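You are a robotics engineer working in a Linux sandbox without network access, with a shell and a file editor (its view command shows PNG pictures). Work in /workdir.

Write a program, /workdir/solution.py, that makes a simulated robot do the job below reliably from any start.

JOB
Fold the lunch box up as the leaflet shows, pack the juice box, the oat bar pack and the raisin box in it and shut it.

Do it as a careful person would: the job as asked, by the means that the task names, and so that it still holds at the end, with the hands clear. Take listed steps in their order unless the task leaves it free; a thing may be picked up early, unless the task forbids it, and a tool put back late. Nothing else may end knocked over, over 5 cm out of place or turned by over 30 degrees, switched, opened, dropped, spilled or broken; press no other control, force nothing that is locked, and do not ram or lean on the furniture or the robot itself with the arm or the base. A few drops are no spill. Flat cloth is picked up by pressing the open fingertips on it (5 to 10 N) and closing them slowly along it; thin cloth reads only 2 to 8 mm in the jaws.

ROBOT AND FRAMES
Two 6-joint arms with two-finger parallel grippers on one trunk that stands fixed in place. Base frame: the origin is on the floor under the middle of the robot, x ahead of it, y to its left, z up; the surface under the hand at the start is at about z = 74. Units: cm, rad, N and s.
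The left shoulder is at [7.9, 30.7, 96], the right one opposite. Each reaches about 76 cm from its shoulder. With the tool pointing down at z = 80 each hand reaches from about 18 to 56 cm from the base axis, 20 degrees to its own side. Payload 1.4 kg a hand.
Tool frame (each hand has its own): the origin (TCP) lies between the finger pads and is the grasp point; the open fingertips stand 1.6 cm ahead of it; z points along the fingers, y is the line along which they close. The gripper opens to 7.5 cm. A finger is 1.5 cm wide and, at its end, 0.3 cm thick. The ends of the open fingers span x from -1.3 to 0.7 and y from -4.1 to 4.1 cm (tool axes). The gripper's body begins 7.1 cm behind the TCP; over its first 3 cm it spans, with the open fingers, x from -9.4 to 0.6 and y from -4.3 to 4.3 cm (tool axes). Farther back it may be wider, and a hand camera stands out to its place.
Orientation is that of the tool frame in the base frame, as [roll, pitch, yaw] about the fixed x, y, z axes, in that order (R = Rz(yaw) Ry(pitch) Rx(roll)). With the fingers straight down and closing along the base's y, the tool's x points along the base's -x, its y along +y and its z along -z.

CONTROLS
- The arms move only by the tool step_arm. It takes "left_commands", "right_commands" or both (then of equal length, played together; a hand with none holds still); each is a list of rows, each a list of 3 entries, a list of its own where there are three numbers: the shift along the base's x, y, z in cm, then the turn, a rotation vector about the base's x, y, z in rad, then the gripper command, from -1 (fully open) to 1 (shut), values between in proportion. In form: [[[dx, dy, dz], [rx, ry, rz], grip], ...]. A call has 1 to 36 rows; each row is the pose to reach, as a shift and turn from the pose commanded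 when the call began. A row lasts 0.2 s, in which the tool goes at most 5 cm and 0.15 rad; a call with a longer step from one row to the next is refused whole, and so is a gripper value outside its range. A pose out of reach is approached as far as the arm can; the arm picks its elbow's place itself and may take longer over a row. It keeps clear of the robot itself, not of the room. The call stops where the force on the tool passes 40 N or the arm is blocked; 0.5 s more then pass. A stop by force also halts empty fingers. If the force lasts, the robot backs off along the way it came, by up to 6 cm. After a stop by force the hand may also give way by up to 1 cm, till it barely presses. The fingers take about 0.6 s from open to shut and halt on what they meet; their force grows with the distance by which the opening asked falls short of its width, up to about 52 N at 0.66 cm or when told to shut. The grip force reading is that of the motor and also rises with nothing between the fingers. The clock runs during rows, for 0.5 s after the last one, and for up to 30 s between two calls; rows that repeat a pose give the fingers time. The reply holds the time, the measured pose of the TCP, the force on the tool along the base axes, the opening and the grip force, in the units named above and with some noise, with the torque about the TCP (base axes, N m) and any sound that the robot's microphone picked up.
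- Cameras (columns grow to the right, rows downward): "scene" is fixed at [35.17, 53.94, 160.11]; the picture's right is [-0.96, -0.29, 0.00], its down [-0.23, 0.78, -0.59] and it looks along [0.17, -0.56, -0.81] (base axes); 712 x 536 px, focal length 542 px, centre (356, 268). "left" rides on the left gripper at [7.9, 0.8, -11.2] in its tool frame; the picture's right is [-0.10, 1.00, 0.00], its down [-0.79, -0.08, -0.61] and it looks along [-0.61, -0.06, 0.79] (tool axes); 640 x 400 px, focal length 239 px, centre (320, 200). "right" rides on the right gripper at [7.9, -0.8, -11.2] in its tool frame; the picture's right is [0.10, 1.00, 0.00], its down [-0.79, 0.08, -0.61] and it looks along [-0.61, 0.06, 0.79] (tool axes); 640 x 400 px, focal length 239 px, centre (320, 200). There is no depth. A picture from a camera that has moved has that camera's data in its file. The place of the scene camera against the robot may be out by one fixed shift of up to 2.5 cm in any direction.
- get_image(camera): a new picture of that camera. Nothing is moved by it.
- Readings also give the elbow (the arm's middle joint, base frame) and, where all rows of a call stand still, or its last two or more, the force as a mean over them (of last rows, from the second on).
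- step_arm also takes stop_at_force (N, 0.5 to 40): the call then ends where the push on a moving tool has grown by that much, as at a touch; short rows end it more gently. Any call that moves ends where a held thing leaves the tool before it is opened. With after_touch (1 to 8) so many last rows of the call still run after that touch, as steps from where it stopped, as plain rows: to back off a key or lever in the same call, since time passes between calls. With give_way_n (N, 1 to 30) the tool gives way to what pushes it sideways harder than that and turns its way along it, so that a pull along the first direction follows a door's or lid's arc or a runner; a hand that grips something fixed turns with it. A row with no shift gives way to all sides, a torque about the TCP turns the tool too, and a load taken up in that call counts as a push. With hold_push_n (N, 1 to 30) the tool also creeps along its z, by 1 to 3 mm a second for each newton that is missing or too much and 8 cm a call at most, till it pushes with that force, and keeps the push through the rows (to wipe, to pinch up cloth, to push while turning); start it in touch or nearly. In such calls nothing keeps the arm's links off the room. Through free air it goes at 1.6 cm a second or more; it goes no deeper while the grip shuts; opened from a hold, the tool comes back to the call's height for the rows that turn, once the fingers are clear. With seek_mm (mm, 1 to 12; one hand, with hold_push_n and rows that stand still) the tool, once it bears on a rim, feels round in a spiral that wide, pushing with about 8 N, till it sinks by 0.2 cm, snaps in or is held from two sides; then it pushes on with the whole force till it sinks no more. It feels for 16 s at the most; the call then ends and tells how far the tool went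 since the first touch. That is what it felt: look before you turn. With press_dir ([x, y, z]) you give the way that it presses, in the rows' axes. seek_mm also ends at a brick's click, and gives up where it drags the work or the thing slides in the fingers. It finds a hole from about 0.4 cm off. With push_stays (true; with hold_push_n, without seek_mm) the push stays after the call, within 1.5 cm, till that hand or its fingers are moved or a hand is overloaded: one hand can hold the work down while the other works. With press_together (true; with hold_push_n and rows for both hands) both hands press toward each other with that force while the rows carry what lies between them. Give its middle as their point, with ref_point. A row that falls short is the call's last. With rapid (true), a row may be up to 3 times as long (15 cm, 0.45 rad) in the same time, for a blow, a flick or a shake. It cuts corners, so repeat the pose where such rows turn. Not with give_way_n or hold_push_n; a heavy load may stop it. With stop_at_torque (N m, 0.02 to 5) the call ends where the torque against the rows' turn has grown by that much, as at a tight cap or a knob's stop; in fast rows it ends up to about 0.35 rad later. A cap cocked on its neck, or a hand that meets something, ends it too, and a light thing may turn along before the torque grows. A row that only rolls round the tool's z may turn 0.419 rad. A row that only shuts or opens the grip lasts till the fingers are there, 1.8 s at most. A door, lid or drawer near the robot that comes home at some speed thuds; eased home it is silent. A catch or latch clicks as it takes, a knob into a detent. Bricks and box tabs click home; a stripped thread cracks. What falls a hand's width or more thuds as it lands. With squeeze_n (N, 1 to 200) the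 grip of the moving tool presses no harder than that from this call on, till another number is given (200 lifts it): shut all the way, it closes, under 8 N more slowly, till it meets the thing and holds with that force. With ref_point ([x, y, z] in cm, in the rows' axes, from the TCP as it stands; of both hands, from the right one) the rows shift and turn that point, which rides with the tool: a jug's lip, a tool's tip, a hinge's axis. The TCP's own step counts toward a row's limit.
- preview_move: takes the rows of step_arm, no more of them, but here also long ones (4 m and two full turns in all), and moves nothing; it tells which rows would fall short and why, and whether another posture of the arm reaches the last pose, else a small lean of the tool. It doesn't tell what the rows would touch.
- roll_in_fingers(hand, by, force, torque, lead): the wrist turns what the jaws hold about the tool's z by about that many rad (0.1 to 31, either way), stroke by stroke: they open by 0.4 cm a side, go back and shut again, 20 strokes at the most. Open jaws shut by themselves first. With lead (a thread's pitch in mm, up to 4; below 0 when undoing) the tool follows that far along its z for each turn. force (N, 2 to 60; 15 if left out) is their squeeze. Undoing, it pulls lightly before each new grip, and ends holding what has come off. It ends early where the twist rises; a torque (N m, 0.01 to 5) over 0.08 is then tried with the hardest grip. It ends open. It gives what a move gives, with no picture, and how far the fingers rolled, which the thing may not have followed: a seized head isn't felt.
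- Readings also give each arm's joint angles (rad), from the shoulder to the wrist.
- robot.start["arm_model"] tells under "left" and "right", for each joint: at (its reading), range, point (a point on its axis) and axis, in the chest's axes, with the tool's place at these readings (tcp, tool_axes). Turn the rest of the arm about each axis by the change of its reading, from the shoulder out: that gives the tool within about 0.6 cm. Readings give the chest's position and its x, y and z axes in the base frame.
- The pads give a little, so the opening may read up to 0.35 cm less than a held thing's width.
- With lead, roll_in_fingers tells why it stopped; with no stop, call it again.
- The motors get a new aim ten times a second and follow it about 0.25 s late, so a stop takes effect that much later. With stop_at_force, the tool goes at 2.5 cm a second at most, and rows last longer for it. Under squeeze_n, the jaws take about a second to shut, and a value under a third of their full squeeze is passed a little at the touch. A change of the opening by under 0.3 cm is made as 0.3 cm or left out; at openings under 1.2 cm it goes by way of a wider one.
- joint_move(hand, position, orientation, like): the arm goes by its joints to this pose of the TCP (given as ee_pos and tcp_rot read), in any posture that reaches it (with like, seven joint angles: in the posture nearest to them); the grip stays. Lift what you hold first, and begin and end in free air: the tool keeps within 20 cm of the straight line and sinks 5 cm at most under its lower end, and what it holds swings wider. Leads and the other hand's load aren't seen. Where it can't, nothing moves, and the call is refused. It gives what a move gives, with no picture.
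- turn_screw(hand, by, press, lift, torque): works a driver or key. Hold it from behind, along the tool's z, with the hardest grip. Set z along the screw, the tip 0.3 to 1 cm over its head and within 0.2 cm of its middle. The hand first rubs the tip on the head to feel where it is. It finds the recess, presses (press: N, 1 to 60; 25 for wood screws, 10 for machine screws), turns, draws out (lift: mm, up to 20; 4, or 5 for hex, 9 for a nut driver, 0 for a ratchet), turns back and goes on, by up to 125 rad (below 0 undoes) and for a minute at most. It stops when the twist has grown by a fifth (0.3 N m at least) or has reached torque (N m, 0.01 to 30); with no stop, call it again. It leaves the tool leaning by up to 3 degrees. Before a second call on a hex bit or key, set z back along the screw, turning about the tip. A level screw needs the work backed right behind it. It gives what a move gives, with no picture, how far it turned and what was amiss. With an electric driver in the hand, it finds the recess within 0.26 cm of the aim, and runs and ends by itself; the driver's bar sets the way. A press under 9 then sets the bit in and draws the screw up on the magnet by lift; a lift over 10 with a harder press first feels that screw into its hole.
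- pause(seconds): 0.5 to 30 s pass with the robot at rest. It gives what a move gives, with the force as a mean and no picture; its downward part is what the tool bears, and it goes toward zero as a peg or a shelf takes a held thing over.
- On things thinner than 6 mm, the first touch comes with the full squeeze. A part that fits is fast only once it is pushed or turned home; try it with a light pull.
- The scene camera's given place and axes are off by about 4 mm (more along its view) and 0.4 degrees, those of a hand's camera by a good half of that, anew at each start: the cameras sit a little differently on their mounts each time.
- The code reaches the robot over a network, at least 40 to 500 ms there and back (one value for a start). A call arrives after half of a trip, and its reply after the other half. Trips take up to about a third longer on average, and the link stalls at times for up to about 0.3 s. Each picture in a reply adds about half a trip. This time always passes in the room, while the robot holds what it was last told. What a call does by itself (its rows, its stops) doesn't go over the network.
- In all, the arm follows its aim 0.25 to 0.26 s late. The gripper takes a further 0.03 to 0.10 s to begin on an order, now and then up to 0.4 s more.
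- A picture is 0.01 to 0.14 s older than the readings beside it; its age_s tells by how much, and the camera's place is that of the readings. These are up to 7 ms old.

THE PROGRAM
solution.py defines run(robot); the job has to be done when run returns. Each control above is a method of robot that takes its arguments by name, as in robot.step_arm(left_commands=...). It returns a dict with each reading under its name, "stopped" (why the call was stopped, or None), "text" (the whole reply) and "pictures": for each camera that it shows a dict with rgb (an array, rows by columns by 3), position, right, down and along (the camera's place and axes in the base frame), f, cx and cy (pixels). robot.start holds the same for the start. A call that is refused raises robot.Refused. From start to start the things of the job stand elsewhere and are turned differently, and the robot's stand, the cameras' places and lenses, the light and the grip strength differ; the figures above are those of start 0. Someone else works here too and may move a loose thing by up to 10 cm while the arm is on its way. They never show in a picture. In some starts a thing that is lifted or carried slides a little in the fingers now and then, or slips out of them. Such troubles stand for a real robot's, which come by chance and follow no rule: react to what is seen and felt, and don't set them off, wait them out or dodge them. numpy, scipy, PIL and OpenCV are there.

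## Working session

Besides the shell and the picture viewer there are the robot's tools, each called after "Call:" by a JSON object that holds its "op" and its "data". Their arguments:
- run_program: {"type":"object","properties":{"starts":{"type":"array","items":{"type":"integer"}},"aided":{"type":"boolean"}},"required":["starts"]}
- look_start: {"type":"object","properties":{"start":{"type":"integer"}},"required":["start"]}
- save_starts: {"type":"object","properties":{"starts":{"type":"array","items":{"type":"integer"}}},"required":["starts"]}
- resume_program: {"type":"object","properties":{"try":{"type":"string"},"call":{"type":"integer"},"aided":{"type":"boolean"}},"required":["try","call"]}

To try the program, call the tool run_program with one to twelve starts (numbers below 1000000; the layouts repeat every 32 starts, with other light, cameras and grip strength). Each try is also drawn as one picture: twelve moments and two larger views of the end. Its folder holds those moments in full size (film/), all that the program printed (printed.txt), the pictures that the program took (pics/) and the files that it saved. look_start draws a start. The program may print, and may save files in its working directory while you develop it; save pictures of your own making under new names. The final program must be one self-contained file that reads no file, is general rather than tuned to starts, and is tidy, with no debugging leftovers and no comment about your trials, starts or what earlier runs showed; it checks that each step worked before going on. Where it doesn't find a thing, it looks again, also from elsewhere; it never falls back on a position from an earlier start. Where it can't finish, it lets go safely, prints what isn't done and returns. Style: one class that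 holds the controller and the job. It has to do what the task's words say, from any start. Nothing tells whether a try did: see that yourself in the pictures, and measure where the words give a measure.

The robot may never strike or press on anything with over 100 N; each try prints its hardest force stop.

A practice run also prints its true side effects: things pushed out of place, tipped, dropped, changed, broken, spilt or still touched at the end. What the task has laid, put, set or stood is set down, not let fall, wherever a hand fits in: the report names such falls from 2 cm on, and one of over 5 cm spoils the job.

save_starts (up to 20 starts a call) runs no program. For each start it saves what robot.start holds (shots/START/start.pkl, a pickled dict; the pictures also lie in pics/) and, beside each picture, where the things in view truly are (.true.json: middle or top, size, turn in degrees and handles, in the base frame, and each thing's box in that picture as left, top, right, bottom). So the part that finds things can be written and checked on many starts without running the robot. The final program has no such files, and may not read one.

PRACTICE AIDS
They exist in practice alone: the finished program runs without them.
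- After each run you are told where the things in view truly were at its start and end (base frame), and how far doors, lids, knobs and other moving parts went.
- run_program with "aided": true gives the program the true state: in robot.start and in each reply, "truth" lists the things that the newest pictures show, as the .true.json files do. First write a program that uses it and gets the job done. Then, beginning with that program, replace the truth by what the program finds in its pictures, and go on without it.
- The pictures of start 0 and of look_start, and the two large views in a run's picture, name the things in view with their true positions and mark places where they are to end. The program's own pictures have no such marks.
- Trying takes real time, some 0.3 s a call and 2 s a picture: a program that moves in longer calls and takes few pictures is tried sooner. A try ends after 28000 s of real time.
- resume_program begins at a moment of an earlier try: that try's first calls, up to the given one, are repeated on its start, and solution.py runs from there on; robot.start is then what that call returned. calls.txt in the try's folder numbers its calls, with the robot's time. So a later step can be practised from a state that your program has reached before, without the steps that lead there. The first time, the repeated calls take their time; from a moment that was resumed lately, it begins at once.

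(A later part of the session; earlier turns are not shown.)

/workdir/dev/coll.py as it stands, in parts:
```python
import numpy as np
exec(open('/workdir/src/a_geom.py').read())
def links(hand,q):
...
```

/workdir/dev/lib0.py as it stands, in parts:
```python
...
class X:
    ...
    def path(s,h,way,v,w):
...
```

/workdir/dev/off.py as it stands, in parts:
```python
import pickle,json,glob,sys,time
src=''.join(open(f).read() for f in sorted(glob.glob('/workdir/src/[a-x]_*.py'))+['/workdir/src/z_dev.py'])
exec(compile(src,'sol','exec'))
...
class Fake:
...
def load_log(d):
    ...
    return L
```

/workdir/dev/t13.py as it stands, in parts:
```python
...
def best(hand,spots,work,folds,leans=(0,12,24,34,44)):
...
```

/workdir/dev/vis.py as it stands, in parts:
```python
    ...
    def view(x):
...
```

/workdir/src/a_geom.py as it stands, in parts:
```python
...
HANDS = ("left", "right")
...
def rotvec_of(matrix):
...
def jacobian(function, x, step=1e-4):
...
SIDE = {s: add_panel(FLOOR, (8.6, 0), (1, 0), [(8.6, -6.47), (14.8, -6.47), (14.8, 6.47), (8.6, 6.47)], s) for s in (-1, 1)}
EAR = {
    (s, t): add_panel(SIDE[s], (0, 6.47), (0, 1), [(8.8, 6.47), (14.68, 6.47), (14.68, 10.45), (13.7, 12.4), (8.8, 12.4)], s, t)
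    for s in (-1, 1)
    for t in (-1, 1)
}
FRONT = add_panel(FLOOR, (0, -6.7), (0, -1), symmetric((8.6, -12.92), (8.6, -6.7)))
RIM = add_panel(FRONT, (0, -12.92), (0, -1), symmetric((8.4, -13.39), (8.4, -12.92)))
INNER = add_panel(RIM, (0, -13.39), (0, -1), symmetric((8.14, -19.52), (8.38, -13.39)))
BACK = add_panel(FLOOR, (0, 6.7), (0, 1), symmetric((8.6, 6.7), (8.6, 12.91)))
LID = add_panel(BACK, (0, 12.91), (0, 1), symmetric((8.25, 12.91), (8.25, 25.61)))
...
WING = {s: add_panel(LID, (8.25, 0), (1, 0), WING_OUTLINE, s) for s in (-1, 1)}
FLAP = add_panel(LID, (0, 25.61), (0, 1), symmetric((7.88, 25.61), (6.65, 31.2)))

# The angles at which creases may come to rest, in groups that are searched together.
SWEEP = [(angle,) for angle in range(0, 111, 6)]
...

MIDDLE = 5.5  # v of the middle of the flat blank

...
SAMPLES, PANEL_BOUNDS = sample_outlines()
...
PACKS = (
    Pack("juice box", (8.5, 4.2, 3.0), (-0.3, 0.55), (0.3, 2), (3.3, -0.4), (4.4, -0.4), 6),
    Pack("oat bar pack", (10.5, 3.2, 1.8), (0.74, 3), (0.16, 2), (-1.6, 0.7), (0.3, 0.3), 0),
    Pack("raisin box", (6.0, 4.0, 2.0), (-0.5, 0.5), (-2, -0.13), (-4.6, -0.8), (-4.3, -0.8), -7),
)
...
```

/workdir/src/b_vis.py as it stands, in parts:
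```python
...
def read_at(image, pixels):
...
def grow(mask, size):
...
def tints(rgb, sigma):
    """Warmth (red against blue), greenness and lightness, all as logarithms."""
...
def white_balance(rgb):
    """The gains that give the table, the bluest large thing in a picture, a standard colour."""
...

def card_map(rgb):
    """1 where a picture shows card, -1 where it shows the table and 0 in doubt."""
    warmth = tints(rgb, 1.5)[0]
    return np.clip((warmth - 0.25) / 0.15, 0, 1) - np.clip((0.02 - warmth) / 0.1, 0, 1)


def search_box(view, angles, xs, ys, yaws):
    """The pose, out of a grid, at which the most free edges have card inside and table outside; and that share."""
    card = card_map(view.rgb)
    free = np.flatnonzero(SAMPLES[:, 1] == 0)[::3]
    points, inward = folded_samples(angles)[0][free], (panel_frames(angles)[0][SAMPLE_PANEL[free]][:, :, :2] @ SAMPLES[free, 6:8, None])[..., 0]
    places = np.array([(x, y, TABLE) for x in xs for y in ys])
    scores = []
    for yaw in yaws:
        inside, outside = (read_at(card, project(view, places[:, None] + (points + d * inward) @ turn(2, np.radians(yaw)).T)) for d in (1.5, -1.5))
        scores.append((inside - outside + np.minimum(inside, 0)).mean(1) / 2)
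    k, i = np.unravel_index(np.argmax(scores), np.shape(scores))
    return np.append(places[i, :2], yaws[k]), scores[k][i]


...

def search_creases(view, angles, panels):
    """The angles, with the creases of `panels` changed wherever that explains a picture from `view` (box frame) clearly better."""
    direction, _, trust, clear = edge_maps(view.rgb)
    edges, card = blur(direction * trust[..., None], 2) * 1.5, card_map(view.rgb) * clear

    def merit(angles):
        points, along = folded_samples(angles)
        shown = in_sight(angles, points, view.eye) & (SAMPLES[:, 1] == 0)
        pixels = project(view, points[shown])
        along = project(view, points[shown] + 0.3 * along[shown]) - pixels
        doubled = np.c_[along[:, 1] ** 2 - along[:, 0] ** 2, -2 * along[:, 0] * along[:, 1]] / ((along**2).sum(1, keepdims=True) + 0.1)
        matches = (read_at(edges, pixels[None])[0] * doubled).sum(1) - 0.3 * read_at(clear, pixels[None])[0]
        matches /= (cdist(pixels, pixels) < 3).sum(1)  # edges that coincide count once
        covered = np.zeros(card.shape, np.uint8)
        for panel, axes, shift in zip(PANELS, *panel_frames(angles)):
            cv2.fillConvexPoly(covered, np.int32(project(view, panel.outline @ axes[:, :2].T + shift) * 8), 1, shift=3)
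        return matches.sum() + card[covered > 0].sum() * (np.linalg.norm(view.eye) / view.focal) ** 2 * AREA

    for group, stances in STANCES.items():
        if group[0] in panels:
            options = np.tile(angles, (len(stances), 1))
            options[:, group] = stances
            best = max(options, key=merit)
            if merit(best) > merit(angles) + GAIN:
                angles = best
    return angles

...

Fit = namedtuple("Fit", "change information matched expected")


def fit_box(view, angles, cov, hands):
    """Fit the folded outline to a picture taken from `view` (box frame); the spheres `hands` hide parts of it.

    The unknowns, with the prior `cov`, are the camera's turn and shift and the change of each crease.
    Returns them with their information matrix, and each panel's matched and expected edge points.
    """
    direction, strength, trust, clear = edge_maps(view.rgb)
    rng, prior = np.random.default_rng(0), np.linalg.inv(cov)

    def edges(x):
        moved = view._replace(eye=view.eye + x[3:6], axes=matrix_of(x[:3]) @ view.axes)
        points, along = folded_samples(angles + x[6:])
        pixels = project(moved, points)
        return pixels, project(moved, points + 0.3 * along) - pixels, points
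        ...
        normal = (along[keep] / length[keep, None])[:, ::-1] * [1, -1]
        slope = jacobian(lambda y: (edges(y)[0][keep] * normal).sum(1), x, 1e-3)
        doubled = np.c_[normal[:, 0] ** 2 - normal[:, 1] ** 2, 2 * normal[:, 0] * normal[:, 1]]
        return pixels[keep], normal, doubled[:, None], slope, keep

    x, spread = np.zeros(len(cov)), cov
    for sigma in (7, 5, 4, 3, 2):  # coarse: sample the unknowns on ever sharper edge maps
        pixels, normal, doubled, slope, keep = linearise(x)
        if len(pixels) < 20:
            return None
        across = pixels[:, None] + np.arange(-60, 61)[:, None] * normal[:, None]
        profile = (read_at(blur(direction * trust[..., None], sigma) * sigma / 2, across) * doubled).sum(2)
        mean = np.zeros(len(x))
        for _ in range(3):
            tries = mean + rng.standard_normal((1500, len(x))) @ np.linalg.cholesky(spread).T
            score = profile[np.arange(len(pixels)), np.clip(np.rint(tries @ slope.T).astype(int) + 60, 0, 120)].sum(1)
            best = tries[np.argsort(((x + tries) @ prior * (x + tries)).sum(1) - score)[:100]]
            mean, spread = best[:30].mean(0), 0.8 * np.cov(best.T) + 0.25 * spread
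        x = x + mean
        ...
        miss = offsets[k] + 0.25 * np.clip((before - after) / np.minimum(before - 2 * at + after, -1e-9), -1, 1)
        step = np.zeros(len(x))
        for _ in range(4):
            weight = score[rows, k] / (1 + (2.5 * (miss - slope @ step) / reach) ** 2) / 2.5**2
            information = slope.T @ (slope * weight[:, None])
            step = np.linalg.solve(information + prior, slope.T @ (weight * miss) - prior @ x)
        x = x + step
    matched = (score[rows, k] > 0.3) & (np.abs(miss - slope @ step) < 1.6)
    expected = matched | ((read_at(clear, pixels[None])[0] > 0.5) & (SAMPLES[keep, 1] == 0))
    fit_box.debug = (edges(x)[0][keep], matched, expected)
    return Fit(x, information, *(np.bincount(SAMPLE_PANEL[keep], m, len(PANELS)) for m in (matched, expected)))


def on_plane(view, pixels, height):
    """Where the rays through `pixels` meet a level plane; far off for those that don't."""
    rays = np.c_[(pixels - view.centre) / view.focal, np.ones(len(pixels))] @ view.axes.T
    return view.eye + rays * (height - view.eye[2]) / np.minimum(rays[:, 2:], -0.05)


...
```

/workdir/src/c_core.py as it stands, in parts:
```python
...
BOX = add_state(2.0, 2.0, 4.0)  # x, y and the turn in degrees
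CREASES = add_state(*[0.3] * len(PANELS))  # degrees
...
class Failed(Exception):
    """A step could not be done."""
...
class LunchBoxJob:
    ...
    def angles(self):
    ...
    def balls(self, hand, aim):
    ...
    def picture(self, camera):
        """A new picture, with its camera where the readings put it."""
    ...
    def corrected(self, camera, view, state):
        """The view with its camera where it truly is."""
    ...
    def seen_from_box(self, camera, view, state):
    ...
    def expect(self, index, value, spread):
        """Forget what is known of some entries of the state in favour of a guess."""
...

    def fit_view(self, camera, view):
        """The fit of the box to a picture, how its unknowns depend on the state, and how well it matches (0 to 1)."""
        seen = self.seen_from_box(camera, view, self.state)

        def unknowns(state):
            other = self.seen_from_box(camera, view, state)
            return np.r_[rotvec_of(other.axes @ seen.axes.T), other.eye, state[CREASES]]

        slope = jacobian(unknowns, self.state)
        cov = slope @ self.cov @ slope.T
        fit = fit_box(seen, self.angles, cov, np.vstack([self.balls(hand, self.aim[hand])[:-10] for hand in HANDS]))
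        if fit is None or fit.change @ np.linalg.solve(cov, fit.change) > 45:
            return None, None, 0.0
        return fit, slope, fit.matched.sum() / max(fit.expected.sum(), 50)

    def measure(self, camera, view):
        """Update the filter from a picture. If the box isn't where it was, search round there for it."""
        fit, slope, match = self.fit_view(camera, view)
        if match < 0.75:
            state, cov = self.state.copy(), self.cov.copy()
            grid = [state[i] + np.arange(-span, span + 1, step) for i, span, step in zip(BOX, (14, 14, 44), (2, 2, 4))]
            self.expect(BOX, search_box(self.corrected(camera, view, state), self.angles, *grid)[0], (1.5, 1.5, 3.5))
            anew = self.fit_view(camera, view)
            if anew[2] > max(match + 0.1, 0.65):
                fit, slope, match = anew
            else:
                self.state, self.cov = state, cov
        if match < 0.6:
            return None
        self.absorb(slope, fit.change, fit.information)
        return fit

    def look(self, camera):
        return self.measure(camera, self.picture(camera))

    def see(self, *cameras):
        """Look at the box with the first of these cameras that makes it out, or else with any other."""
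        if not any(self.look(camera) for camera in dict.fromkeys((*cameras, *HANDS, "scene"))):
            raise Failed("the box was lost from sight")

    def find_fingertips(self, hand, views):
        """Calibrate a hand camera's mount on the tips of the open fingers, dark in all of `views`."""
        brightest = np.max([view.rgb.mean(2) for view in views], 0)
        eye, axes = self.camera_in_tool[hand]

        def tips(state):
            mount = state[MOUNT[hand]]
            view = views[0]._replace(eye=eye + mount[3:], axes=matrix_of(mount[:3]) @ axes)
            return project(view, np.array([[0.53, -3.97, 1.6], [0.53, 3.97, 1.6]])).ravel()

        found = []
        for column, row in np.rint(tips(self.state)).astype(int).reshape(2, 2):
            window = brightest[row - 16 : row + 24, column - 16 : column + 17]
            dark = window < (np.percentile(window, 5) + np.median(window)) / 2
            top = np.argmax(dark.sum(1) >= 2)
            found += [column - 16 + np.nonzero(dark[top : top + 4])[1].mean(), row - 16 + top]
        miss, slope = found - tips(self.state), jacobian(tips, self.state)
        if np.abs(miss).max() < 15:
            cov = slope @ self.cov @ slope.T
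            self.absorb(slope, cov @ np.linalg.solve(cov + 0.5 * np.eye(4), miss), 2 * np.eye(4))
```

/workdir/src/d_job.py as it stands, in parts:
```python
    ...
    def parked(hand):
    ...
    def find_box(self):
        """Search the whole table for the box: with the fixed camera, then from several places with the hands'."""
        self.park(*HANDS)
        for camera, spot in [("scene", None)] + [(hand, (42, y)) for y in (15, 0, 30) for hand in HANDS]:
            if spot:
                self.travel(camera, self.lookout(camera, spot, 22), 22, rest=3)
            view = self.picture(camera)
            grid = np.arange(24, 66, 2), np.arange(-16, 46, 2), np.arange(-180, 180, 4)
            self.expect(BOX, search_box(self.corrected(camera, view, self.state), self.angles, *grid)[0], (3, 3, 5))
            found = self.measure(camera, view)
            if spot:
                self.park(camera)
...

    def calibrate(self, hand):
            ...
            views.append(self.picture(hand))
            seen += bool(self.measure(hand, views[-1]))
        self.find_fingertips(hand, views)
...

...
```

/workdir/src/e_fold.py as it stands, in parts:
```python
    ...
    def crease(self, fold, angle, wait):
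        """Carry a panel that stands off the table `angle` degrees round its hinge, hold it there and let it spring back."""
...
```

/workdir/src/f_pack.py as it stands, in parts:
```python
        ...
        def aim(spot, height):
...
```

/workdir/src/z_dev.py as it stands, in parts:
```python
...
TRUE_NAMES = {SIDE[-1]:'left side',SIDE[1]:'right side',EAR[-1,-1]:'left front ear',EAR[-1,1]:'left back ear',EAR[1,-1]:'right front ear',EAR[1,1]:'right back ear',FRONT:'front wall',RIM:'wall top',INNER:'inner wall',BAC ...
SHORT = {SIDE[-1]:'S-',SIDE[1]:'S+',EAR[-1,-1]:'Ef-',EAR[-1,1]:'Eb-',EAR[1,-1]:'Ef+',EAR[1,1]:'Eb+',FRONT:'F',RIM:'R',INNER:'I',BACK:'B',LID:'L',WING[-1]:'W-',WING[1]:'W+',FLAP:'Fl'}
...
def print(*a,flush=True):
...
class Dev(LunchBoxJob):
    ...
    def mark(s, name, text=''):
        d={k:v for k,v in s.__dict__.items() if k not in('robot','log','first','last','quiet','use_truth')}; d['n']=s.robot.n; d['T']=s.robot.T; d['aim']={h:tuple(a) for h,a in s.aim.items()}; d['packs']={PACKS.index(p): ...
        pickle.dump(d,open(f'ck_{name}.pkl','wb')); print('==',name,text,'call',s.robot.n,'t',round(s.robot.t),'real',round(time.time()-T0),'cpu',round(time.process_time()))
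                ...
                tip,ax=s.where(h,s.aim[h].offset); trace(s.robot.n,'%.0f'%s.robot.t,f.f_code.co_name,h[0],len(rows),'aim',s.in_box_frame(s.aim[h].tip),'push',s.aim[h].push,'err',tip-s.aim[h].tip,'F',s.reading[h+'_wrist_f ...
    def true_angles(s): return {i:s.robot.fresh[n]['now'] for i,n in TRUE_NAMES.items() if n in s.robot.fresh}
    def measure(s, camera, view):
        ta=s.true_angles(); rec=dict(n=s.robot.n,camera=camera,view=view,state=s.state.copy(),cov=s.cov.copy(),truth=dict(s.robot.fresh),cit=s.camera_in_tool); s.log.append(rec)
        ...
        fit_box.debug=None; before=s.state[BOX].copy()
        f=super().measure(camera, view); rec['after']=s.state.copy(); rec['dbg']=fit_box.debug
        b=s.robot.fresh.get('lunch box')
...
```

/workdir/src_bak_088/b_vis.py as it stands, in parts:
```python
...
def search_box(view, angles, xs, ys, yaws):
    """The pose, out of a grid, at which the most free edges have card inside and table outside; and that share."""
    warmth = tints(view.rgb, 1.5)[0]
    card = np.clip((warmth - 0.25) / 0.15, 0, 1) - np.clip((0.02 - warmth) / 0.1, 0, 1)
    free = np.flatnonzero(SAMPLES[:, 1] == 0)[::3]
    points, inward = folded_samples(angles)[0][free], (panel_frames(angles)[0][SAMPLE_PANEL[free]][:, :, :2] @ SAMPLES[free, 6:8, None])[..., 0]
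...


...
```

View /workdir/dev/v.png

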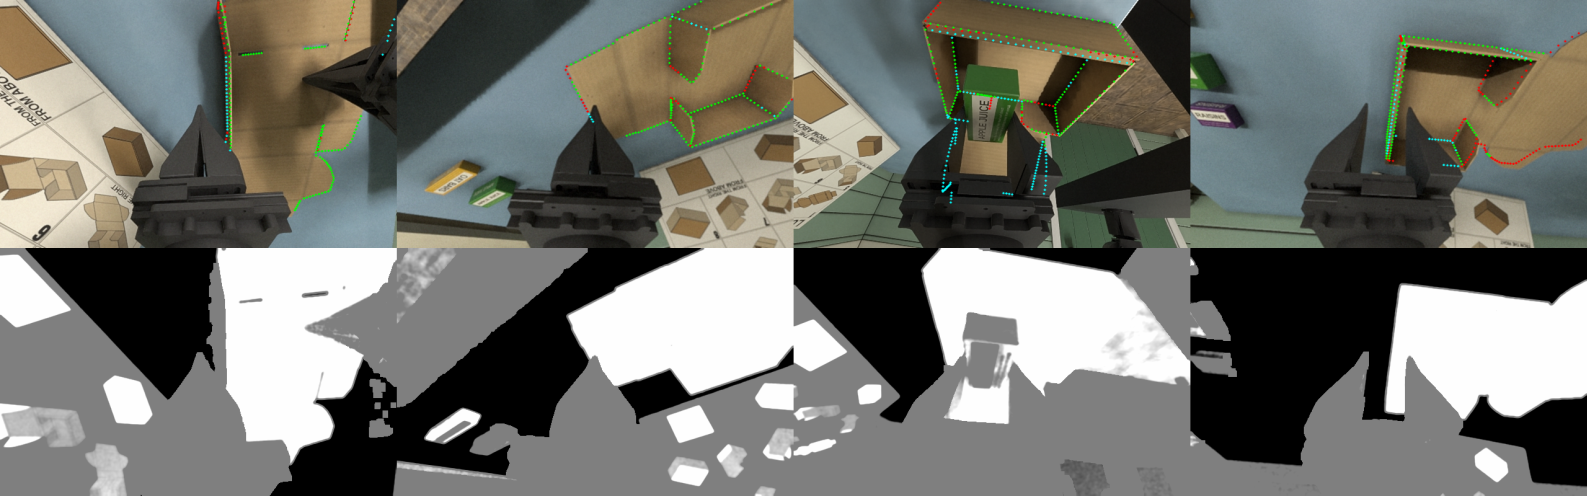

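```bash
cd /workdir; python3 - <<'E'
p='src/b_vis.py'; s=open(p).read()
a=s.index('def search_creases'); b=s.index('Fit = namedtuple(')
s=s[:a]+s[b:]
s=s.replace('''def card_map(rgb):
    """1 where a picture shows card, -1 where it shows the table and 0 in doubt."""
    warmth = tints(rgb, 1.5)[0]
    return np.clip((warmth - 0.25) / 0.15, 0, 1) - np.clip((0.02 - warmth) / 0.1, 0, 1)


''','')
s=s.replace('''    card = card_map(view.rgb)
''','''    warmth = tints(view.rgb, 1.5)[0]
    card = np.clip((warmth - 0.25) / 0.15, 0, 1) - np.clip((0.02 - warmth) / 0.1, 0, 1)
''')
s=s.replace('''Fit = namedtuple("Fit", "change information matched expected")
''','''# The fitted unknowns with their information matrix, the share of the edge points that
# were found in the picture, and by how many those found on free edges outnumber the missing.
Fit = namedtuple("Fit", "change information match support")
NO_FIT = Fit(None, None, 0.0, -np.inf)
''')
s=s.replace('''    The unknowns, with the prior `cov`, are the camera's turn and shift and the change of each crease.
    Returns them with their information matrix, and each panel's matched and expected edge points.
''','''    The unknowns, with the prior `cov`, are the camera's turn and shift and the change of each crease.
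''')
s=s.replace("        if len(pixels) < 20:\n            return None\n        across","        if len(pixels) < 20:\n            return NO_FIT\n        across")
a=s.index('    expected = matched |'); b=s.index('def on_plane')
s=s[:a]+'''    free = SAMPLES[keep, 1] == 0
    missing = ~matched & free & (read_at(clear, pixels[None])[0] > 0.5)
    fit_box.debug = (edges(x)[0][keep], matched, matched | missing)
    if x @ prior @ x > 45:
        return NO_FIT
    return Fit(x, information, matched.sum() / max((matched | missing).sum(), 50), (matched & free).sum() - missing.sum())


'''+s[b:]
open(p,'w').write(s)

p='src/a_geom.py'; s=open(p).read()
a=s.index('# The angles at which creases may'); b=s.index('MIDDLE = 5.5')
s=s[:a]+'''# Angles near which a panel's creases may be found after work on it, well done or not.
STANCES = {
    **{panel: ([panel], [0, 28, 52, 72, 92]) for panel in (*SIDE.values(), *WING.values(), FLAP)},
    **{ear: ([ear], [-10, 20, 48, 70, 92]) for ear in EAR.values()},
    FRONT: ([FRONT, RIM, INNER], [(0, 0, 0), (0, 1, 21), (5, 10, 48), (25, 10, 50), (45, 15, 60), (50, 22, 85), (70, 25, 100), (90, 90, 90)]),
    BACK: ([BACK, LID], [(0, 0), (16, -2), (42, 5), (50, 30), (70, 45), (85, 65), (90, 90)]),
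}

'''+s[b:]
open(p,'w').write(s)

p='src/c_core.py'; s=open(p).read()
a=s.index('    def fit_view('); b=s.index('    def find_fingertips')
s=s[:a]+'''    def fit_view(self, camera, view):
        """The fit of the box to a picture, and how its unknowns depend on the state."""
        seen = self.seen_from_box(camera, view, self.state)

        def unknowns(state):
            other = self.seen_from_box(camera, view, state)
            return np.r_[rotvec_of(other.axes @ seen.axes.T), other.eye, state[CREASES]]

        slope = jacobian(unknowns, self.state)
        return fit_box(seen, self.angles, slope @ self.cov @ slope.T, np.vstack([self.balls(hand, self.aim[hand])[:-10] for hand in HANDS])), slope

    def measure(self, camera, view, doubtful=None):
        """Update the filter from a picture; tells whether it showed the box.

        If the box isn't where it was, it is searched for round there. The panel `doubtful` is tried in all its stances.
        """
        fit, slope = self.fit_view(camera, view)

        def consider(index, guess, spread, better):
            nonlocal fit, slope
            state, cov = self.state.copy(), self.cov.copy()
            self.expect(index, guess, spread)
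            rival = self.fit_view(camera, view)
            if better(rival[0]):
                fit, slope = rival
            else:
                self.state, self.cov = state, cov

        if fit.match < 0.75:
            grid = [self.state[i] + np.arange(-span, span + 1, step) for i, span, step in zip(BOX, (14, 14, 44), (2, 2, 4))]
            place = search_box(self.corrected(camera, view, self.state), self.angles, *grid)
            consider(BOX, place, (1.5, 1.5, 3.5), lambda rival: rival.match > max(fit.match + 0.1, 0.65))
        panels, stances = STANCES.get(doubtful, ((), ()))
        for stance in stances:
            consider(CREASES[panels], stance, np.clip(np.abs(stance) / 2.5, 2, 9), lambda rival: rival.match > 0.6 and rival.support > fit.support + 6)
        if fit.match > 0.6:
            self.absorb(slope, fit.change, fit.information)
        return fit.match > 0.6

    def look(self, camera, doubtful=None):
        return self.measure(camera, self.picture(camera), doubtful)

    def see(self, *cameras, doubtful=None):
        """Look at the box with the first of these cameras that makes it out, or else with any other."""
        if not any(self.look(camera, doubtful) for camera in dict.fromkeys((*cameras, *HANDS, "scene"))):
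            raise Failed("the box was lost from sight")

'''+s[b:]
open(p,'w').write(s)

p='src/b_vis.py'; s=open(p).read()
s=s.replace("at which the most free edges have card inside and table outside; and that share.","at which the most free edges have card inside and table outside.")
s=s.replace("return np.append(places[i, :2], yaws[k]), scores[k][i]","return np.append(places[i, :2], yaws[k])")
open(p,'w').write(s)
p='src/d_job.py'; s=open(p).read()
s=s.replace("self.angles, *grid)[0], (3, 3, 5))","self.angles, *grid), (3, 3, 5))").replace("seen += bool(self.measure(hand, views[-1]))","seen += self.measure(hand, views[-1])")
open(p,'w').write(s)
p='src/z_dev.py'; s=open(p).read()
s=s.replace("def measure(s, camera, view):","def measure(s, camera, view, doubtful=None):").replace("f=super().measure(camera, view); rec['after']=s.state.copy(); rec['dbg']=fit_box.debug",
"rec['aim']={h:tuple(a) for h,a in s.aim.items()}; rec['doubt']=doubtful; f=super().measure(camera, view, doubtful); rec['after']=s.state.copy(); fit_box.debug=s.dbgs.get(id(s.used)) if f else fit_box.debug; rec['dbg']=fit_box.debug")
s=s.replace("    def true_angles(s)","""    dbgs={}; used=None
    def fit_view(s, camera, view):
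        f,sl=super().fit_view(camera,view); s.dbgs[id(f.change)]=fit_box.debug; return f,sl
    def absorb(s, slope, change, information): s.used=change; super().absorb(slope,change,information)
    def true_angles(s)""")
s=s.replace("if k not in('robot','log','first','last','quiet','use_truth')","if k not in('robot','log','first','last','quiet','use_truth','used')")
open(p,'w').write(s)
E
cat > dev/t32.py <<'E'
from off import *
# replay the looks that follow work on a panel, with that panel in doubt
j=LunchBoxJob(Fake(0)); t0=time.time()
for h in HANDS: j.aim[h]=j.parked(h)
grp={p:k for k,(ps,_) in STANCES.items() for p in ps}
for d in sorted(glob.glob('/workdir/runs/0[89][90]_*'))[int(sys.argv[1])::2]:
    if not os.path.exists(d+'/log.pkl'): continue
    for r in load_log(d)[10:]:
        if r['camera']=='scene': continue
        T={i:r['truth'][n]['now'] for i,n in TRUE_NAMES.items() if n in r['truth']}
        sd=np.sqrt(np.diag(r['cov'])[CREASES]); est=r['after'][CREASES]
        c=[i for i in SHORT if sd[i]>6.9 or abs(T.get(i,est[i])-est[i])>8.5]
        if not c: continue
        k=grp[c[0]]; j.camera_in_tool=r['cit']; j.state=r['state'].copy(); j.cov=r['cov'].copy()
        if r['state'][CREASES[c[-1]]] in (25,18): j.expect(CREASES[STANCES[k][0]],0,2)
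        ok=j.measure(r['camera'],r['view'],k)
        print(d[-7:],r['n'],r['camera'][0],ok,' '.join('%s %.0f>%.0f(%s)'%(SHORT[i],est[i],j.angles[i],round(T[i]) if i in T else '?') for i in STANCES[k][0]),'  XXX' if any(abs(T.get(i,j.angles[i])-j.angles[i])>7 for i in STANCES[k][0]) else '')
print(time.time()-t0)
E
cd dev; (python3 t32.py 0 > o1.txt 2>&1 &  python3 t32.py 1 > o2.txt 2>&1; wait); cat o1.txt o2.txt | awk '{printf "%s | ", $0; if (NR%2==0) print ""}'
```

```text
_start3 154 l True S+ 33>33(33)  | _start3 160 l True S+ 86>86(89)  | 
_start3 165 r True Ef+ -0>-13(-13)  | _start3 170 l True Ef+ -0>-0(-13)   XXX | 
_start3 179 l True Ef+ -0>-13(-13)  | _start3 182 r True Ef+ -1>-11(-13)  | 
_start3 185 l True Ef+ -1>-1(-13)   XXX | _start3 194 l True Ef+ -1>-13(-13)  | 
_start3 197 r True Ef+ -1>-13(-13)  | _start3 200 l True Ef+ -1>-1(-13)   XXX | 
_start3 206 l True Ef+ -1>-1(-13)   XXX | _start3 207 r True Ef+ -1>-12(-13)  | 
_start3 210 r True Ef+ -1>-13(-13)  | _start3 215 l True Ef+ -1>-1(-13)   XXX | 
_start3 224 l True Ef+ -1>-13(-13)  | _start3 227 r True Ef+ -1>-10(-13)  | 
start19 129 l True S+ 37>36(37)  | start19 135 l True S+ 85>85(88)  | 
start19 155 l True S- 27>27(27)  | start19 161 l True S- 91>91(89)  | 
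start19 176 l True Ef+ 90>90(90)  | _start9 107 l True S+ 27>27(27)  | 
_start9 113 l True S+ 83>83(87)  | _start9 133 l True S- 34>34(36)  | 
_start9 139 l True S- 92>92(91)  | _start9 154 l True Ef+ 91>91(89)  | 
_start9 169 l True Eb+ 90>90(92)  | _start9 184 l True Ef- 89>89(88)  | 
_start9 199 l True Eb- 90>90(90)  | _start9 229 r True F 1>0(0) R 5>-0(0) I 11>-0(0)  | 
_start9 255 l True F 43>0(?) R 17>0(?) I 58>0(?)  | _start9 258 r True F 53>-0(0) R 15>-0(0) I 50>-0(0)  | 
_start9 263 l True F 53>0(?) R 15>0(?) I 50>0(?)  | _start9 266 r True F 54>-0(0) R 15>-0(0) I 49>-0(0)  | 
_start9 271 l True F 54>0(?) R 15>0(?) I 49>0(?)  | _start9 274 r True F 54>-0(0) R 15>-0(0) I 49>-0(0)  | 
323.1544625759125 | _start0 100 l True S+ 38>38(38)  | 
_start0 106 l True S+ 85>84(88)  | _start0 114 l True S+ 98>-1(88)   XXX | 
_start0 117 r True S+ 98>-11(88)   XXX | _start0 123 l True S+ 98>-1(88)   XXX | 
_start0 126 r True S+ 98>-10(88)   XXX | _start0 132 l True S+ 98>-2(88)   XXX | 
_start0 135 r True S+ 98>-12(88)   XXX | _start1 110 l True S+ 29>30(29)  | 
_start1 116 l True S+ 85>84(87)  | _start1 136 l True S- 31>73(33)   XXX | 
_start1 142 l True S- 91>91(90)  | _start1 157 l True Ef+ 90>90(89)  | 
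_start1 172 l True Eb+ 90>90(91)  | _start1 187 l True Ef- 88>88(89)  | 
_start1 202 l True Eb- 93>93(93)  | _start1 232 r True F 1>1(0) R 5>1(4) I 21>26(21)  | 
_start1 273 l True W+ 32>32(32)  | _start1 279 l True W+ 90>90(90)  | 
_start1 299 l True W- 33>33(33)  | _start1 305 l True W- 90>79(91)   XXX | 
_start1 325 l True Fl 32>32(31)  | _start1 331 l True Fl 68>68(69)  | 
_start1 350 l True B 13>13(?) L -0>-0(?)  | _start1 356 r True B 41>41(?) L 5>5(6)  | 
_start1 414 r True B 88>86(88) L 100>63(93)   XXX | start22 99 l True S+ 33>33(32)  | 
start22 105 l True S+ 85>85(88)  | start22 148 l True S- 32>32(33)  | 
start22 154 l True S- 92>92(90)  | start22 169 l True Ef+ 92>92(90)  | 
start22 185 l True Eb+ 89>89(91)  | start22 200 l True Ef- 90>90(89)  | 
start22 215 l True Eb- 89>89(92)  | start22 255 r True F 1>0(0) R 4>0(1) I 10>0(1)  | 
start22 262 l True F -1>-1(?) R 4>4(?) I 2>2(?)  | start22 283 r True F 0>-0(0) R 5>1(2) I 17>22(21)  | 
start22 326 l True W+ 29>29(30)  | start22 332 l True W+ 95>95(96)  | 
start22 352 l True W- 25>25(25)  | start22 358 l True W- 94>80(94)   XXX | 
start22 378 l True Fl 29>29(28)  | start22 384 l True Fl 68>68(68)  | 
start22 403 l True B 15>15(?) L 1>1(?)  | start22 409 r True B 43>43(?) L 5>5(9)  | 
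start22 478 r True B 86>86(?) L 100>95(93)  | start30 120 l True S+ 33>33(32)  | 
start30 126 l True S+ 81>86(87)  | start30 146 l True S- 38>0(0)  | 
start30 152 l True S- 39>39(0)   XXX | start30 155 r True S- 40>0(0)  | 
start30 158 r True S- 39>0(0)  | start30 166 l True S- 39>39(0)   XXX | 
start30 169 r True S- 41>0(0)  | start30 172 r True S- 41>0(0)  | 
start30 180 l True S- 41>41(0)   XXX | start30 183 r True S- 41>1(0)  | 
start30 186 r True S- 41>0(0)  | 446.72489953041077 | 
```

```bash
cd /workdir/dev; cat > t33.py <<'E'
from off import *
j=Dev(Fake(0)); j.quiet=True; ims=[]
for h in HANDS: j.aim[h]=j.parked(h)
for d,n,k in (('089_start0',117,SIDE[1]),('090_start1',136,SIDE[-1]),('090_start1',414,BACK),('090_start22',358,WING[-1])):
    r=[r for r in load_log('/workdir/runs/'+d) if r['n']==n][0]; col=[]
    j.camera_in_tool=r['cit']; j.state=r['state'].copy(); j.cov=r['cov'].copy()
    fv=j.fit_view
    def spy(c,v):
        f,s=fv(c,v); print(n,j.angles[STANCES[k][0]], f.change is not None and (j.angles+f.change[6:])[STANCES[k][0]],round(f.match,2),f.support); return f,s
    j.fit_view=spy; j.measure(r['camera'],r['view'],k); del j.fit_view
    for dbg in (r['dbg'],j.log[-1]['dbg']):
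        im=r['view'].rgb[...,::-1].copy()
        for p,m,e in zip(*dbg): cv2.circle(im,(int(p[0]*4),int(p[1]*4)),6,(0,255,0) if m else (0,0,255) if e else (255,255,0),-1,cv2.LINE_AA,2)
        col.append(im)
    ims.append(np.vstack(col))
cv2.imwrite('v.png',cv2.resize(np.hstack(ims),None,fx=.7,fy=.7,interpolation=cv2.INTER_AREA))
E
python3 t33.py
```

```text
117 [97.7] [97.7] 0.73 98
117 [97.7] [97.7] 0.73 100
117 [0.] [-0.3] 0.73 105
117 [28.] [-11.2] 0.85 161
117 [52.] [86.2] 0.86 160
117 [72.] [86.8] 0.87 162
117 [92.] [87.3] 0.87 162
136 [25.] [30.7] 0.82 92
136 [0.] [-0.] 0.63 38
136 [28.] [30.7] 0.82 92
136 [52.] [31.3] 0.84 100
136 [72.] [73.4] 0.86 107
136 [92.] [73.8] 0.84 102
414 [88. 90.] [87.7 94.3] 0.8 8
414 [0. 0.] [0.1 0. ] 0.46 -111
414 [16. -2.] [16.2 -2. ] 0.45 -116
414 [42.  5.] [42.1  5. ] 0.44 -123
414 [50. 30.] [32.1 30. ] 0.5 -117
414 [70. 45.] [74.1 53.2] 0.51 -79
414 [85. 65.] [85.7 63.3] 0.77 21
414 [90. 90.] [87.7 94.2] 0.8 8
358 [86.4] [94.] 0.91 65
358 [0.] [0.] 0.71 32
358 [28.] [28.] 0.72 33
358 [52.] [79.6] 0.99 77
358 [72.] [79.9] 0.99 77
358 [92.] [94.] 0.91 65
```

View /workdir/dev/v.png

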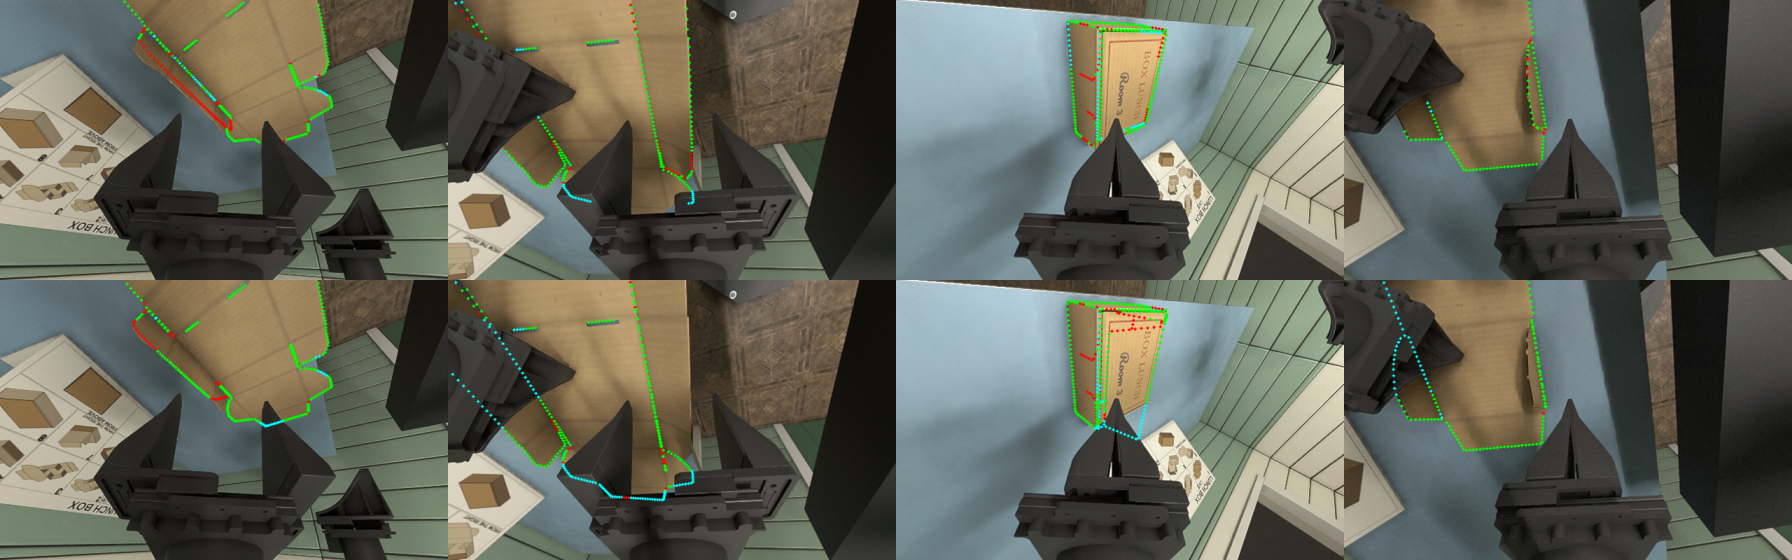

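```bash
cd /workdir; python3 - <<'E'
p='src/c_core.py'; s=open(p).read()
a=s.index('    def measure('); b=s.index('    def find_fingertips')
s=s[:a]+'''    def measure(self, camera, view):
        """Update the filter from a picture and return the fit, if any. If the box isn't where it was, search round there for it."""
        fit, slope = self.fit_view(camera, view)
        if fit.match < 0.75:
            state, cov = self.state.copy(), self.cov.copy()
            grid = [state[i] + np.arange(-span, span + 1, step) for i, span, step in zip(BOX, (14, 14, 44), (2, 2, 4))]
            self.expect(BOX, search_box(self.corrected(camera, view, state), self.angles, *grid), (1.5, 1.5, 3.5))
            anew = self.fit_view(camera, view)
            if anew[0].match > max(fit.match + 0.1, 0.65):
                fit, slope = anew
            else:
                self.state, self.cov = state, cov
        if fit.match < 0.6:
            return None
        self.absorb(slope, fit.change, fit.information)
        return fit

    def decide(self, views, panels, stances):
        """Measure from the cameras' `views`, with the creases of `panels` near whichever of the stances fits them best."""
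        state, cov, outcomes = self.state, self.cov, []
        for stance in stances:
            self.state, self.cov = state.copy(), cov.copy()
            self.expect(CREASES[panels], stance, np.clip(np.abs(stance) / 2.2, 2, 11))
            fits = list(filter(None, (self.measure(camera, view) for camera, view in views.items())))
            if fits:
                outcomes.append((sum(fit.support for fit in fits), self.state, self.cov))
        _, self.state, self.cov = max(outcomes, key=lambda outcome: outcome[0], default=(0, state, cov))
        return bool(outcomes)

    def look(self, camera):
        return self.measure(camera, self.picture(camera))

    def see(self, *cameras):
        """Look at the box with the first of these cameras that makes it out, or else with any other."""
        if not any(self.look(camera) for camera in dict.fromkeys((*cameras, *HANDS, "scene"))):
            raise Failed("the box was lost from sight")

'''+s[b:]
open(p,'w').write(s)
p='src/d_job.py'; s=open(p).read()
s=s.replace("seen += self.measure(hand, views[-1])","seen += bool(self.measure(hand, views[-1]))")
open(p,'w').write(s)
p='src/z_dev.py'; s=open(p).read()
s=s.replace("def measure(s, camera, view, doubtful=None):","def measure(s, camera, view):\n        if s.inner: return super().measure(camera, view)").replace("rec['doubt']=doubtful; f=super().measure(camera, view, doubtful)","f=super().measure(camera, view)")
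s=s.replace("    def true_angles(s)","""    inner=False
    def decide(s, views, panels, stances):
        recs=[dict(n=s.robot.n,camera=c,view=v,state=s.state.copy(),cov=s.cov.copy(),truth=dict(s.robot.fresh),cit=s.camera_in_tool,dbg=None,aim={h:tuple(a) for h,a in s.aim.items()},decide=(panels,stances)) for c,v in views.items()]
        s.inner=True
        try: ok=super().decide(views,panels,stances)
        finally: s.inner=False
        for r in recs: r['after']=s.state.copy()
        s.log+=recs; ta={i:s.robot.T[n]['now'] for i,n in TRUE_NAMES.items() if n in s.robot.T}; b=s.robot.T.get('lunch box')
        if not s.quiet: print(' decide',s.robot.n,ok,s.state[BOX].round(1),b and '(%s %s %s)'%(*b['centre'][:2],b['yaw']),' '.join('%s=%.0f(%s)'%(SHORT[i],s.angles[i],ta.get(i)) for i in SHORT if i in panels or abs(ta.get(i,s.angles[i])-s.angles[i])>4))
        return ok
    def true_angles(s)""").replace("'use_truth','used')","'use_truth','used','inner')")
open(p,'w').write(s)
E
cat > dev/t32.py <<'E'
from off import *
j=LunchBoxJob(Fake(0)); t0=time.time()
for h in HANDS: j.aim[h]=j.parked(h)
grp={p:k for k,(ps,_) in STANCES.items() for p in ps}
def show(d,r,ps,est,T): print(d[-7:],r['n'],' '.join('%s %.0f>%.0f(%s)'%(SHORT[i],est[i],j.angles[i],round(T[i]) if i in T else '?') for i in ps),'  XXX' if any(abs(T.get(i,j.angles[i])-j.angles[i])>7 for i in ps) else '',flush=True)
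for d in sorted(glob.glob('/workdir/runs/0[89][90]_*'))[int(sys.argv[1])::2]:
    if not os.path.exists(d+'/log.pkl'): continue
    L=load_log(d)[10:]
    for r,q in zip(L,L[1:]+L[:1]):
        if r['camera']=='scene': continue
        T={i:r['truth'][n]['now'] for i,n in TRUE_NAMES.items() if n in r['truth']}; est=r['after'][CREASES]
        j.camera_in_tool=r['cit']; j.state=r['state'].copy(); j.cov=r['cov'].copy()
        c=[i for i in SHORT if r['state'][CREASES[i]] in (25,18)]
        if c:
            ps,st=STANCES[grp[c[0]]]; j.decide({r['camera']:r['view']},ps,st[:2]); show(d,r,ps,est,T)
        elif r['camera']=='left' and q['camera']=='right' and q['n']==r['n']+3 and np.sqrt(r['cov'][BOX[0],BOX[0]])>1.9:
            T.update({i:q['truth'][n]['now'] for i,n in TRUE_NAMES.items() if n in q['truth']})
            c=max(T,key=lambda i:abs(T[i]-q['after'][CREASES[i]])); ps,st=STANCES[grp[c]]
            j.decide({'left':r['view'],'right':q['view']},ps,st); show(d+'*',r,ps,q['after'][CREASES],T)
print(time.time()-t0)
E
cd dev; (python3 t32.py 0 > o1.txt 2>&1 &  python3 t32.py 1 > o2.txt 2>&1; wait); cat o1.txt o2.txt | awk '{printf "%s | ", $0; if (NR%3==0) print ""}'
```

```text
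start3* 103 Eb+ 2>4(0)  | _start3 154 S+ 33>33(33)  | start3* 179 Eb+ 1>-12(-13)  | 
start3* 224 Eb+ 0>-12(-13)  | start19 129 S+ 37>37(37)  | start19 155 S- 27>27(27)  | 
tart19* 191 S- 91>91(89)  | tart19* 207 S- 91>91(89)  | tart19* 223 S- 91>91(89)  | 
tart28* 59 Ef- 1>3(0)  | tart28* 73 W- -1>-0(0)  | tart28* 87 W- -2>-0(0)  | 
_start9 107 S+ 27>27(27)  | _start9 133 S- 34>34(36)  | _start9 229 F 1>0(0) R 5>1(0) I 11>17(0)   XXX | 
start9* 255 F 53>0(0) R 15>0(0) I 50>0(0)  | start9* 263 F 54>0(0) R 15>0(0) I 49>0(0)  | start9* 271 F 54>0(0) R 15>0(0) I 49>0(0)  | 
233.69794511795044 | _start0 100 S+ 38>38(38)  | _start1 110 S+ 29>30(29)  | 
_start1 136 S- 31>31(33)  | _start1 232 F 1>0(0) R 5>1(4) I 21>26(21)  | _start1 273 W+ 32>32(32)  | 
_start1 299 W- 33>33(33)  | _start1 325 Fl 32>32(31)  | start22 99 S+ 33>33(32)  | 
tart22* 127 S- 1>1(4)  | start22 148 S- 32>32(33)  | start22 255 F 1>0(0) R 4>0(1) I 10>0(1)  | 
tart22* 262 F -0>1(0) R 4>0(1) I 2>0(1)  | start22 283 F 0>-0(0) R 5>1(2) I 17>22(21)  | start22 326 W+ 29>30(30)  | 
start22 352 W- 25>25(25)  | start22 378 Fl 29>29(28)  | tart22* 421 F 90>90(90) R 89>88(83) I 91>92(96)  | 
tart30* 58 S+ -1>-1(0)  | start30 120 S+ 33>33(32)  | start30 146 S- 38>0(0)  | 
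tart30* 152 S- 40>0(0)  | tart30* 166 S- 41>-0(0)  | tart30* 180 S- 41>38(0)   XXX | 
217.35666823387146 | 
```

```bash
cd /workdir/runs; grep -h "^[0-9]* [0-9]* park" 090_start1/trace.txt | sed 's/.*err/err/' | cut -c1-22 | sort | uniq -c | sort -rn | head -8; grep "^1[12][0-9] " 090_start22/trace.txt | sed -n 7,16p | cut -c1-150; grep -h "stopped in" 0[789]*/log.txt 0[789]*/printed.txt | grep '!' | cut -c1-110 | head -20; grep "^2[4-5][0-9] " 090_start22/trace.txt | cut -c1-140
```

```text
      3 err [-0.1 -0.1  0. ] F
      2 err [0.1 0.1 0. ] F [-
      2 err [-0.2 -0.1 -0.2] F
      1 err [-0.9 -0.3 -0.5] F
      1 err [-0.2 -0.4 -0.1] F
      1 err [-0.2 -0.2 -0.1] F
      1 err [-0.2 -0.1  0. ] F
      1 err [-0.2  0.1 -0.1] F
118 311 stroke l 17 aim [-13.4  -0.    3.4] push [ 5.9 -1.4 -4.4] err [ 4.8 -1.   0.7] F [-2.2, 1.6, 0.9] w 7.51
119 313 stroke l 4 aim [-15.8   0.    3.5] push [0. 0. 0.] err [-0.2  0.1 -0. ] F [2.1, -0.9, -0.2] w 7.51
120 314 stroke l 1 aim [-15.8  -0.    0.9] push [0. 0. 0.] err [-0.1  0.  -0.1] F [-1.6, -1.4, 0.5] w 7.51
121 315 stroke l 10 aim [-12.3   0.    0.4] push [0. 0. 0.] err [0. 0. 0.] F [0.0, -0.8, -0.9] w 7.51
122 318 retreat l 9 aim [-12.3   0.   12. ] push [0. 0. 0.] err [-0.  0. -0.] F [0.4, 0.6, -2.0] w 7.51
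123 322 park l 15 aim [-17.3  22.6  20. ] push [0. 0. 0.] err [-0.  -0.  -0.1] F [-1.2, -1.3, -1.0] w 7.51
124 324 retreat r 9 aim [ 2.1 -0.4 12. ] push [0. 0. 0.] err [-0.5 -0.8 -0.8] F [-4.1, -3.0, -0.7] w 0.0
125 329 park r 20 aim [  1.6 -59.2  20. ] push [0. 0. 0.] err [-0.6 -0.8 -0.7] F [-0.1, 1.1, -0.2] w 7.47
126 332 look_again l 12 aim [-4.3  8.6 20. ] push [0. 0. 0.] err [ 0.1 -0.1  0. ] F [-0.9, 0.0, -0.7] w 7.51
128 336 park l 9 aim [-17.5  22.4  20. ] push [0. 0. 0.] err [-0.1  0.1 -0.1] F [-0.8, -0.5, -0.2] w 7.51
   ! 121 {'stopped': 'stopped in row 3 (left hand): the force on the tool passed its limit at 40 N (the readin
   ! 256 {'stopped': 'stopped in row 13 (right hand): the force on the tool passed its limit at 40 N (the read
   ! 249 {'stopped': 'stopped in row 5 (right hand): the arm was blocked (hand on something outside); the comm
   ! 249 {'stopped': 'stopped in row 4 (right hand): the arm was blocked (hand on something outside); the comm
   ! 250 {'stopped': 'stopped in row 5 (right hand): the arm was blocked (hand on something outside); the comm
   ! 251 {'stopped': 'stopped in row 4 (right hand): the arm was blocked (hand on something outside); the comm
   ! 208 {'stopped': 'stopped in row 7 (right hand): the force on the tool passed its limit at 40 N (the readi
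   ! 214 {'stopped': 'stopped in row 1 (right hand): the held thing left the tool; the commanded pose is now t
   ! 219 {'stopped': 'stopped in row 1 (right hand): the held thing left the tool; the commanded pose is now t
   ! 96 {'stopped': 'stopped in row 9 (left hand): the force on the tool passed its limit at 40 N (the reading
   ! 187 {'stopped': 'stopped in row 2 (right hand): the force on the tool passed its limit at 44 N (the readi
   ! 229 {'stopped': 'stopped in row 17 (right hand): the force on the tool passed its limit at 40 N (the read
241 678 press l 3 aim [-1.   1.5  1.7] push [0. 0. 0.] err [-0.1 -0.1 -0.1] F [-0.6, 0.1, -0.2] w 0.0
242 679 press l 2 aim [-1.   1.5  0.2] push [0. 0. 0.] err [-0.1 -0.1  0.1] F [-1.2, 0.7, 2.2] w 0.0
243 680 press l 4 aim [-1.   1.5  0.2] push [ -0.  -3. -20.] err [-0.4 -0.  -0.3] F [1.1, 1.9, 19.8] w 0.0
244 685 catch_front r 17 aim [ -0.  -20.5   4.9] push [0. 0. 0.] err [-0.5 -0.6 -0.6] F [1.1, -0.1, 0.4] w 7.49
246 688 stroke r 2 aim [  0.  -20.5   0.9] push [0. 0. 0.] err [-0.6 -0.7 -0.6] F [1.7, 0.5, 0.4] w 7.49
247 691 stroke r 12 aim [ -0.  -19.2  -0.1] push [ 0.2 11.  -1.5] err [-0.7  0.3 -0. ] F [1.1, -9.4, 3.0] w 7.51
248 696 stroke r 24 aim [ -0.  -17.    4.5] push [ 0.1  6.8 -8.7] err [-0.7 -1.4 -1.8] F [3.3, -5.7, 0.9] w 7.51
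249 698 stroke r 6 aim [  0.  -20.6   3.5] push [0. 0. 0.] err [-0.5 -1.  -0.7] F [3.2, 1.5, -1.3] w 7.49
250 699 stroke r 1 aim [  0.  -20.5   0.9] push [0. 0. 0.] err [-0.5 -0.8 -0.6] F [-0.7, -0.3, 1.5] w 7.49
251 702 stroke r 10 aim [ -0.  -19.2  -0.1] push [ 0.1  8.  -1.5] err [-0.7  0.2 -0. ] F [-1.8, -7.2, 3.9] w 7.51
252 707 stroke r 22 aim [ -0.  -14.9   5.5] push [ 0.   1.1 -2.6] err [-0.4 -0.  -1.2] F [-3.6, -2.9, 1.0] w 7.49
253 709 stroke r 6 aim [  0.  -20.6   3.5] push [0. 0. 0.] err [-0.6 -0.8 -0.7] F [2.5, 0.4, 0.0] w 7.49
254 711 catch_front r 5 aim [  0.  -21.2   6.9] push [0. 0. 0.] err [-0.5 -0.8 -0.7] F [-0.3, -0.5, 0.2] w 7.49
256 716 raise_front r 13 aim [ -6.6 -21.3   0.3] push [0. 0. 0.] err [0. 0. 0.] F [0.0, -0.6, -0.5] w 0.0
257 718 retreat l 9 aim [-1.1  1.4 12. ] push [0. 0. 0.] err [-0.5  0.4 -0.5] F [-1.4, 1.0, -1.4] w 0.0
258 722 park l 14 aim [-13.1  35.7  20. ] push [0. 0. 0.] err [-0.5  0.4 -0.5] F [-1.5, 0.8, -0.3] w 7.47
259 725 retreat r 9 aim [ -6.6 -21.3  12. ] push [0. 0. 0.] err [-0.  -0.1 -0.2] F [0.7, -0.5, -1.7] w 0.0
```

```bash
cd /workdir/dev; grep -h "sight 4[3-6]\|sight 3[6-9]" ../runs/090_start22/log.txt ../runs/090_start1/log.txt | cut -c1-90 | grep -v " -[23][0-9]\.[0-9] " ; ls ../runs/090_start22/pics | tail -8 | tr '\n' ' '; cat > t34.py <<'E'
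from off import *
ims=[]
for d in ('090_start22','090_start1'):
    fs=sorted(glob.glob(f'/workdir/runs/{d}/pics/*right.png')); g=white_balance(cv2.imread(fs[0])[...,::-1])
    for f in (fs[-7],fs[-3]):
        im=cv2.imread(f); w,gr,_=tints(im[...,::-1]*g,.9); m=np.zeros_like(im)
        for p,c in zip(PACKS,((0,255,0),(0,255,255),(255,0,255))):
            m[grow(~grow(cv2.inRange(np.dstack([w,gr]),*zip(p.warmth,p.greenness))==0,2),2)]=c
        ims.append(np.vstack([im,m]))
cv2.imwrite('v.png',cv2.resize(np.hstack(ims),None,fx=.6,fy=.6,interpolation=cv2.INTER_AREA))
E
python3 t34.py
```

```text
 sight 439 j [43.   0.2 90.3] miss 0.37 (42.9 -1.0 75.7 yaw 90.0 t0)
 sight 451 o [38.2 -2.7  1.3] miss 3.97 (39.1 -0.6 75.1 yaw -90.0 t0)
 sight 463 r [34.2 -0.6 87.8] miss 0.30 (34.8 -1.5 75.2 yaw 89.0 t0)
 sight 369 j [44.8  0.5 90. ] miss 0.36 (45.1 -0.5 75.7 yaw -90.0 t0)
 sight 381 o [40.7 -1.8 -0.3] miss 2.93 (41.4 0.1 75.1 yaw 90.0 t0)
 sight 393 r [37.4  0.1 91.3] miss 0.41 (37.6 -0.8 75.2 yaw -90.0 t0)
515_right.json 515_right.png 519_right.json 519_right.png 522_right.json 522_right.png 535_right.json 535_right.png 
```

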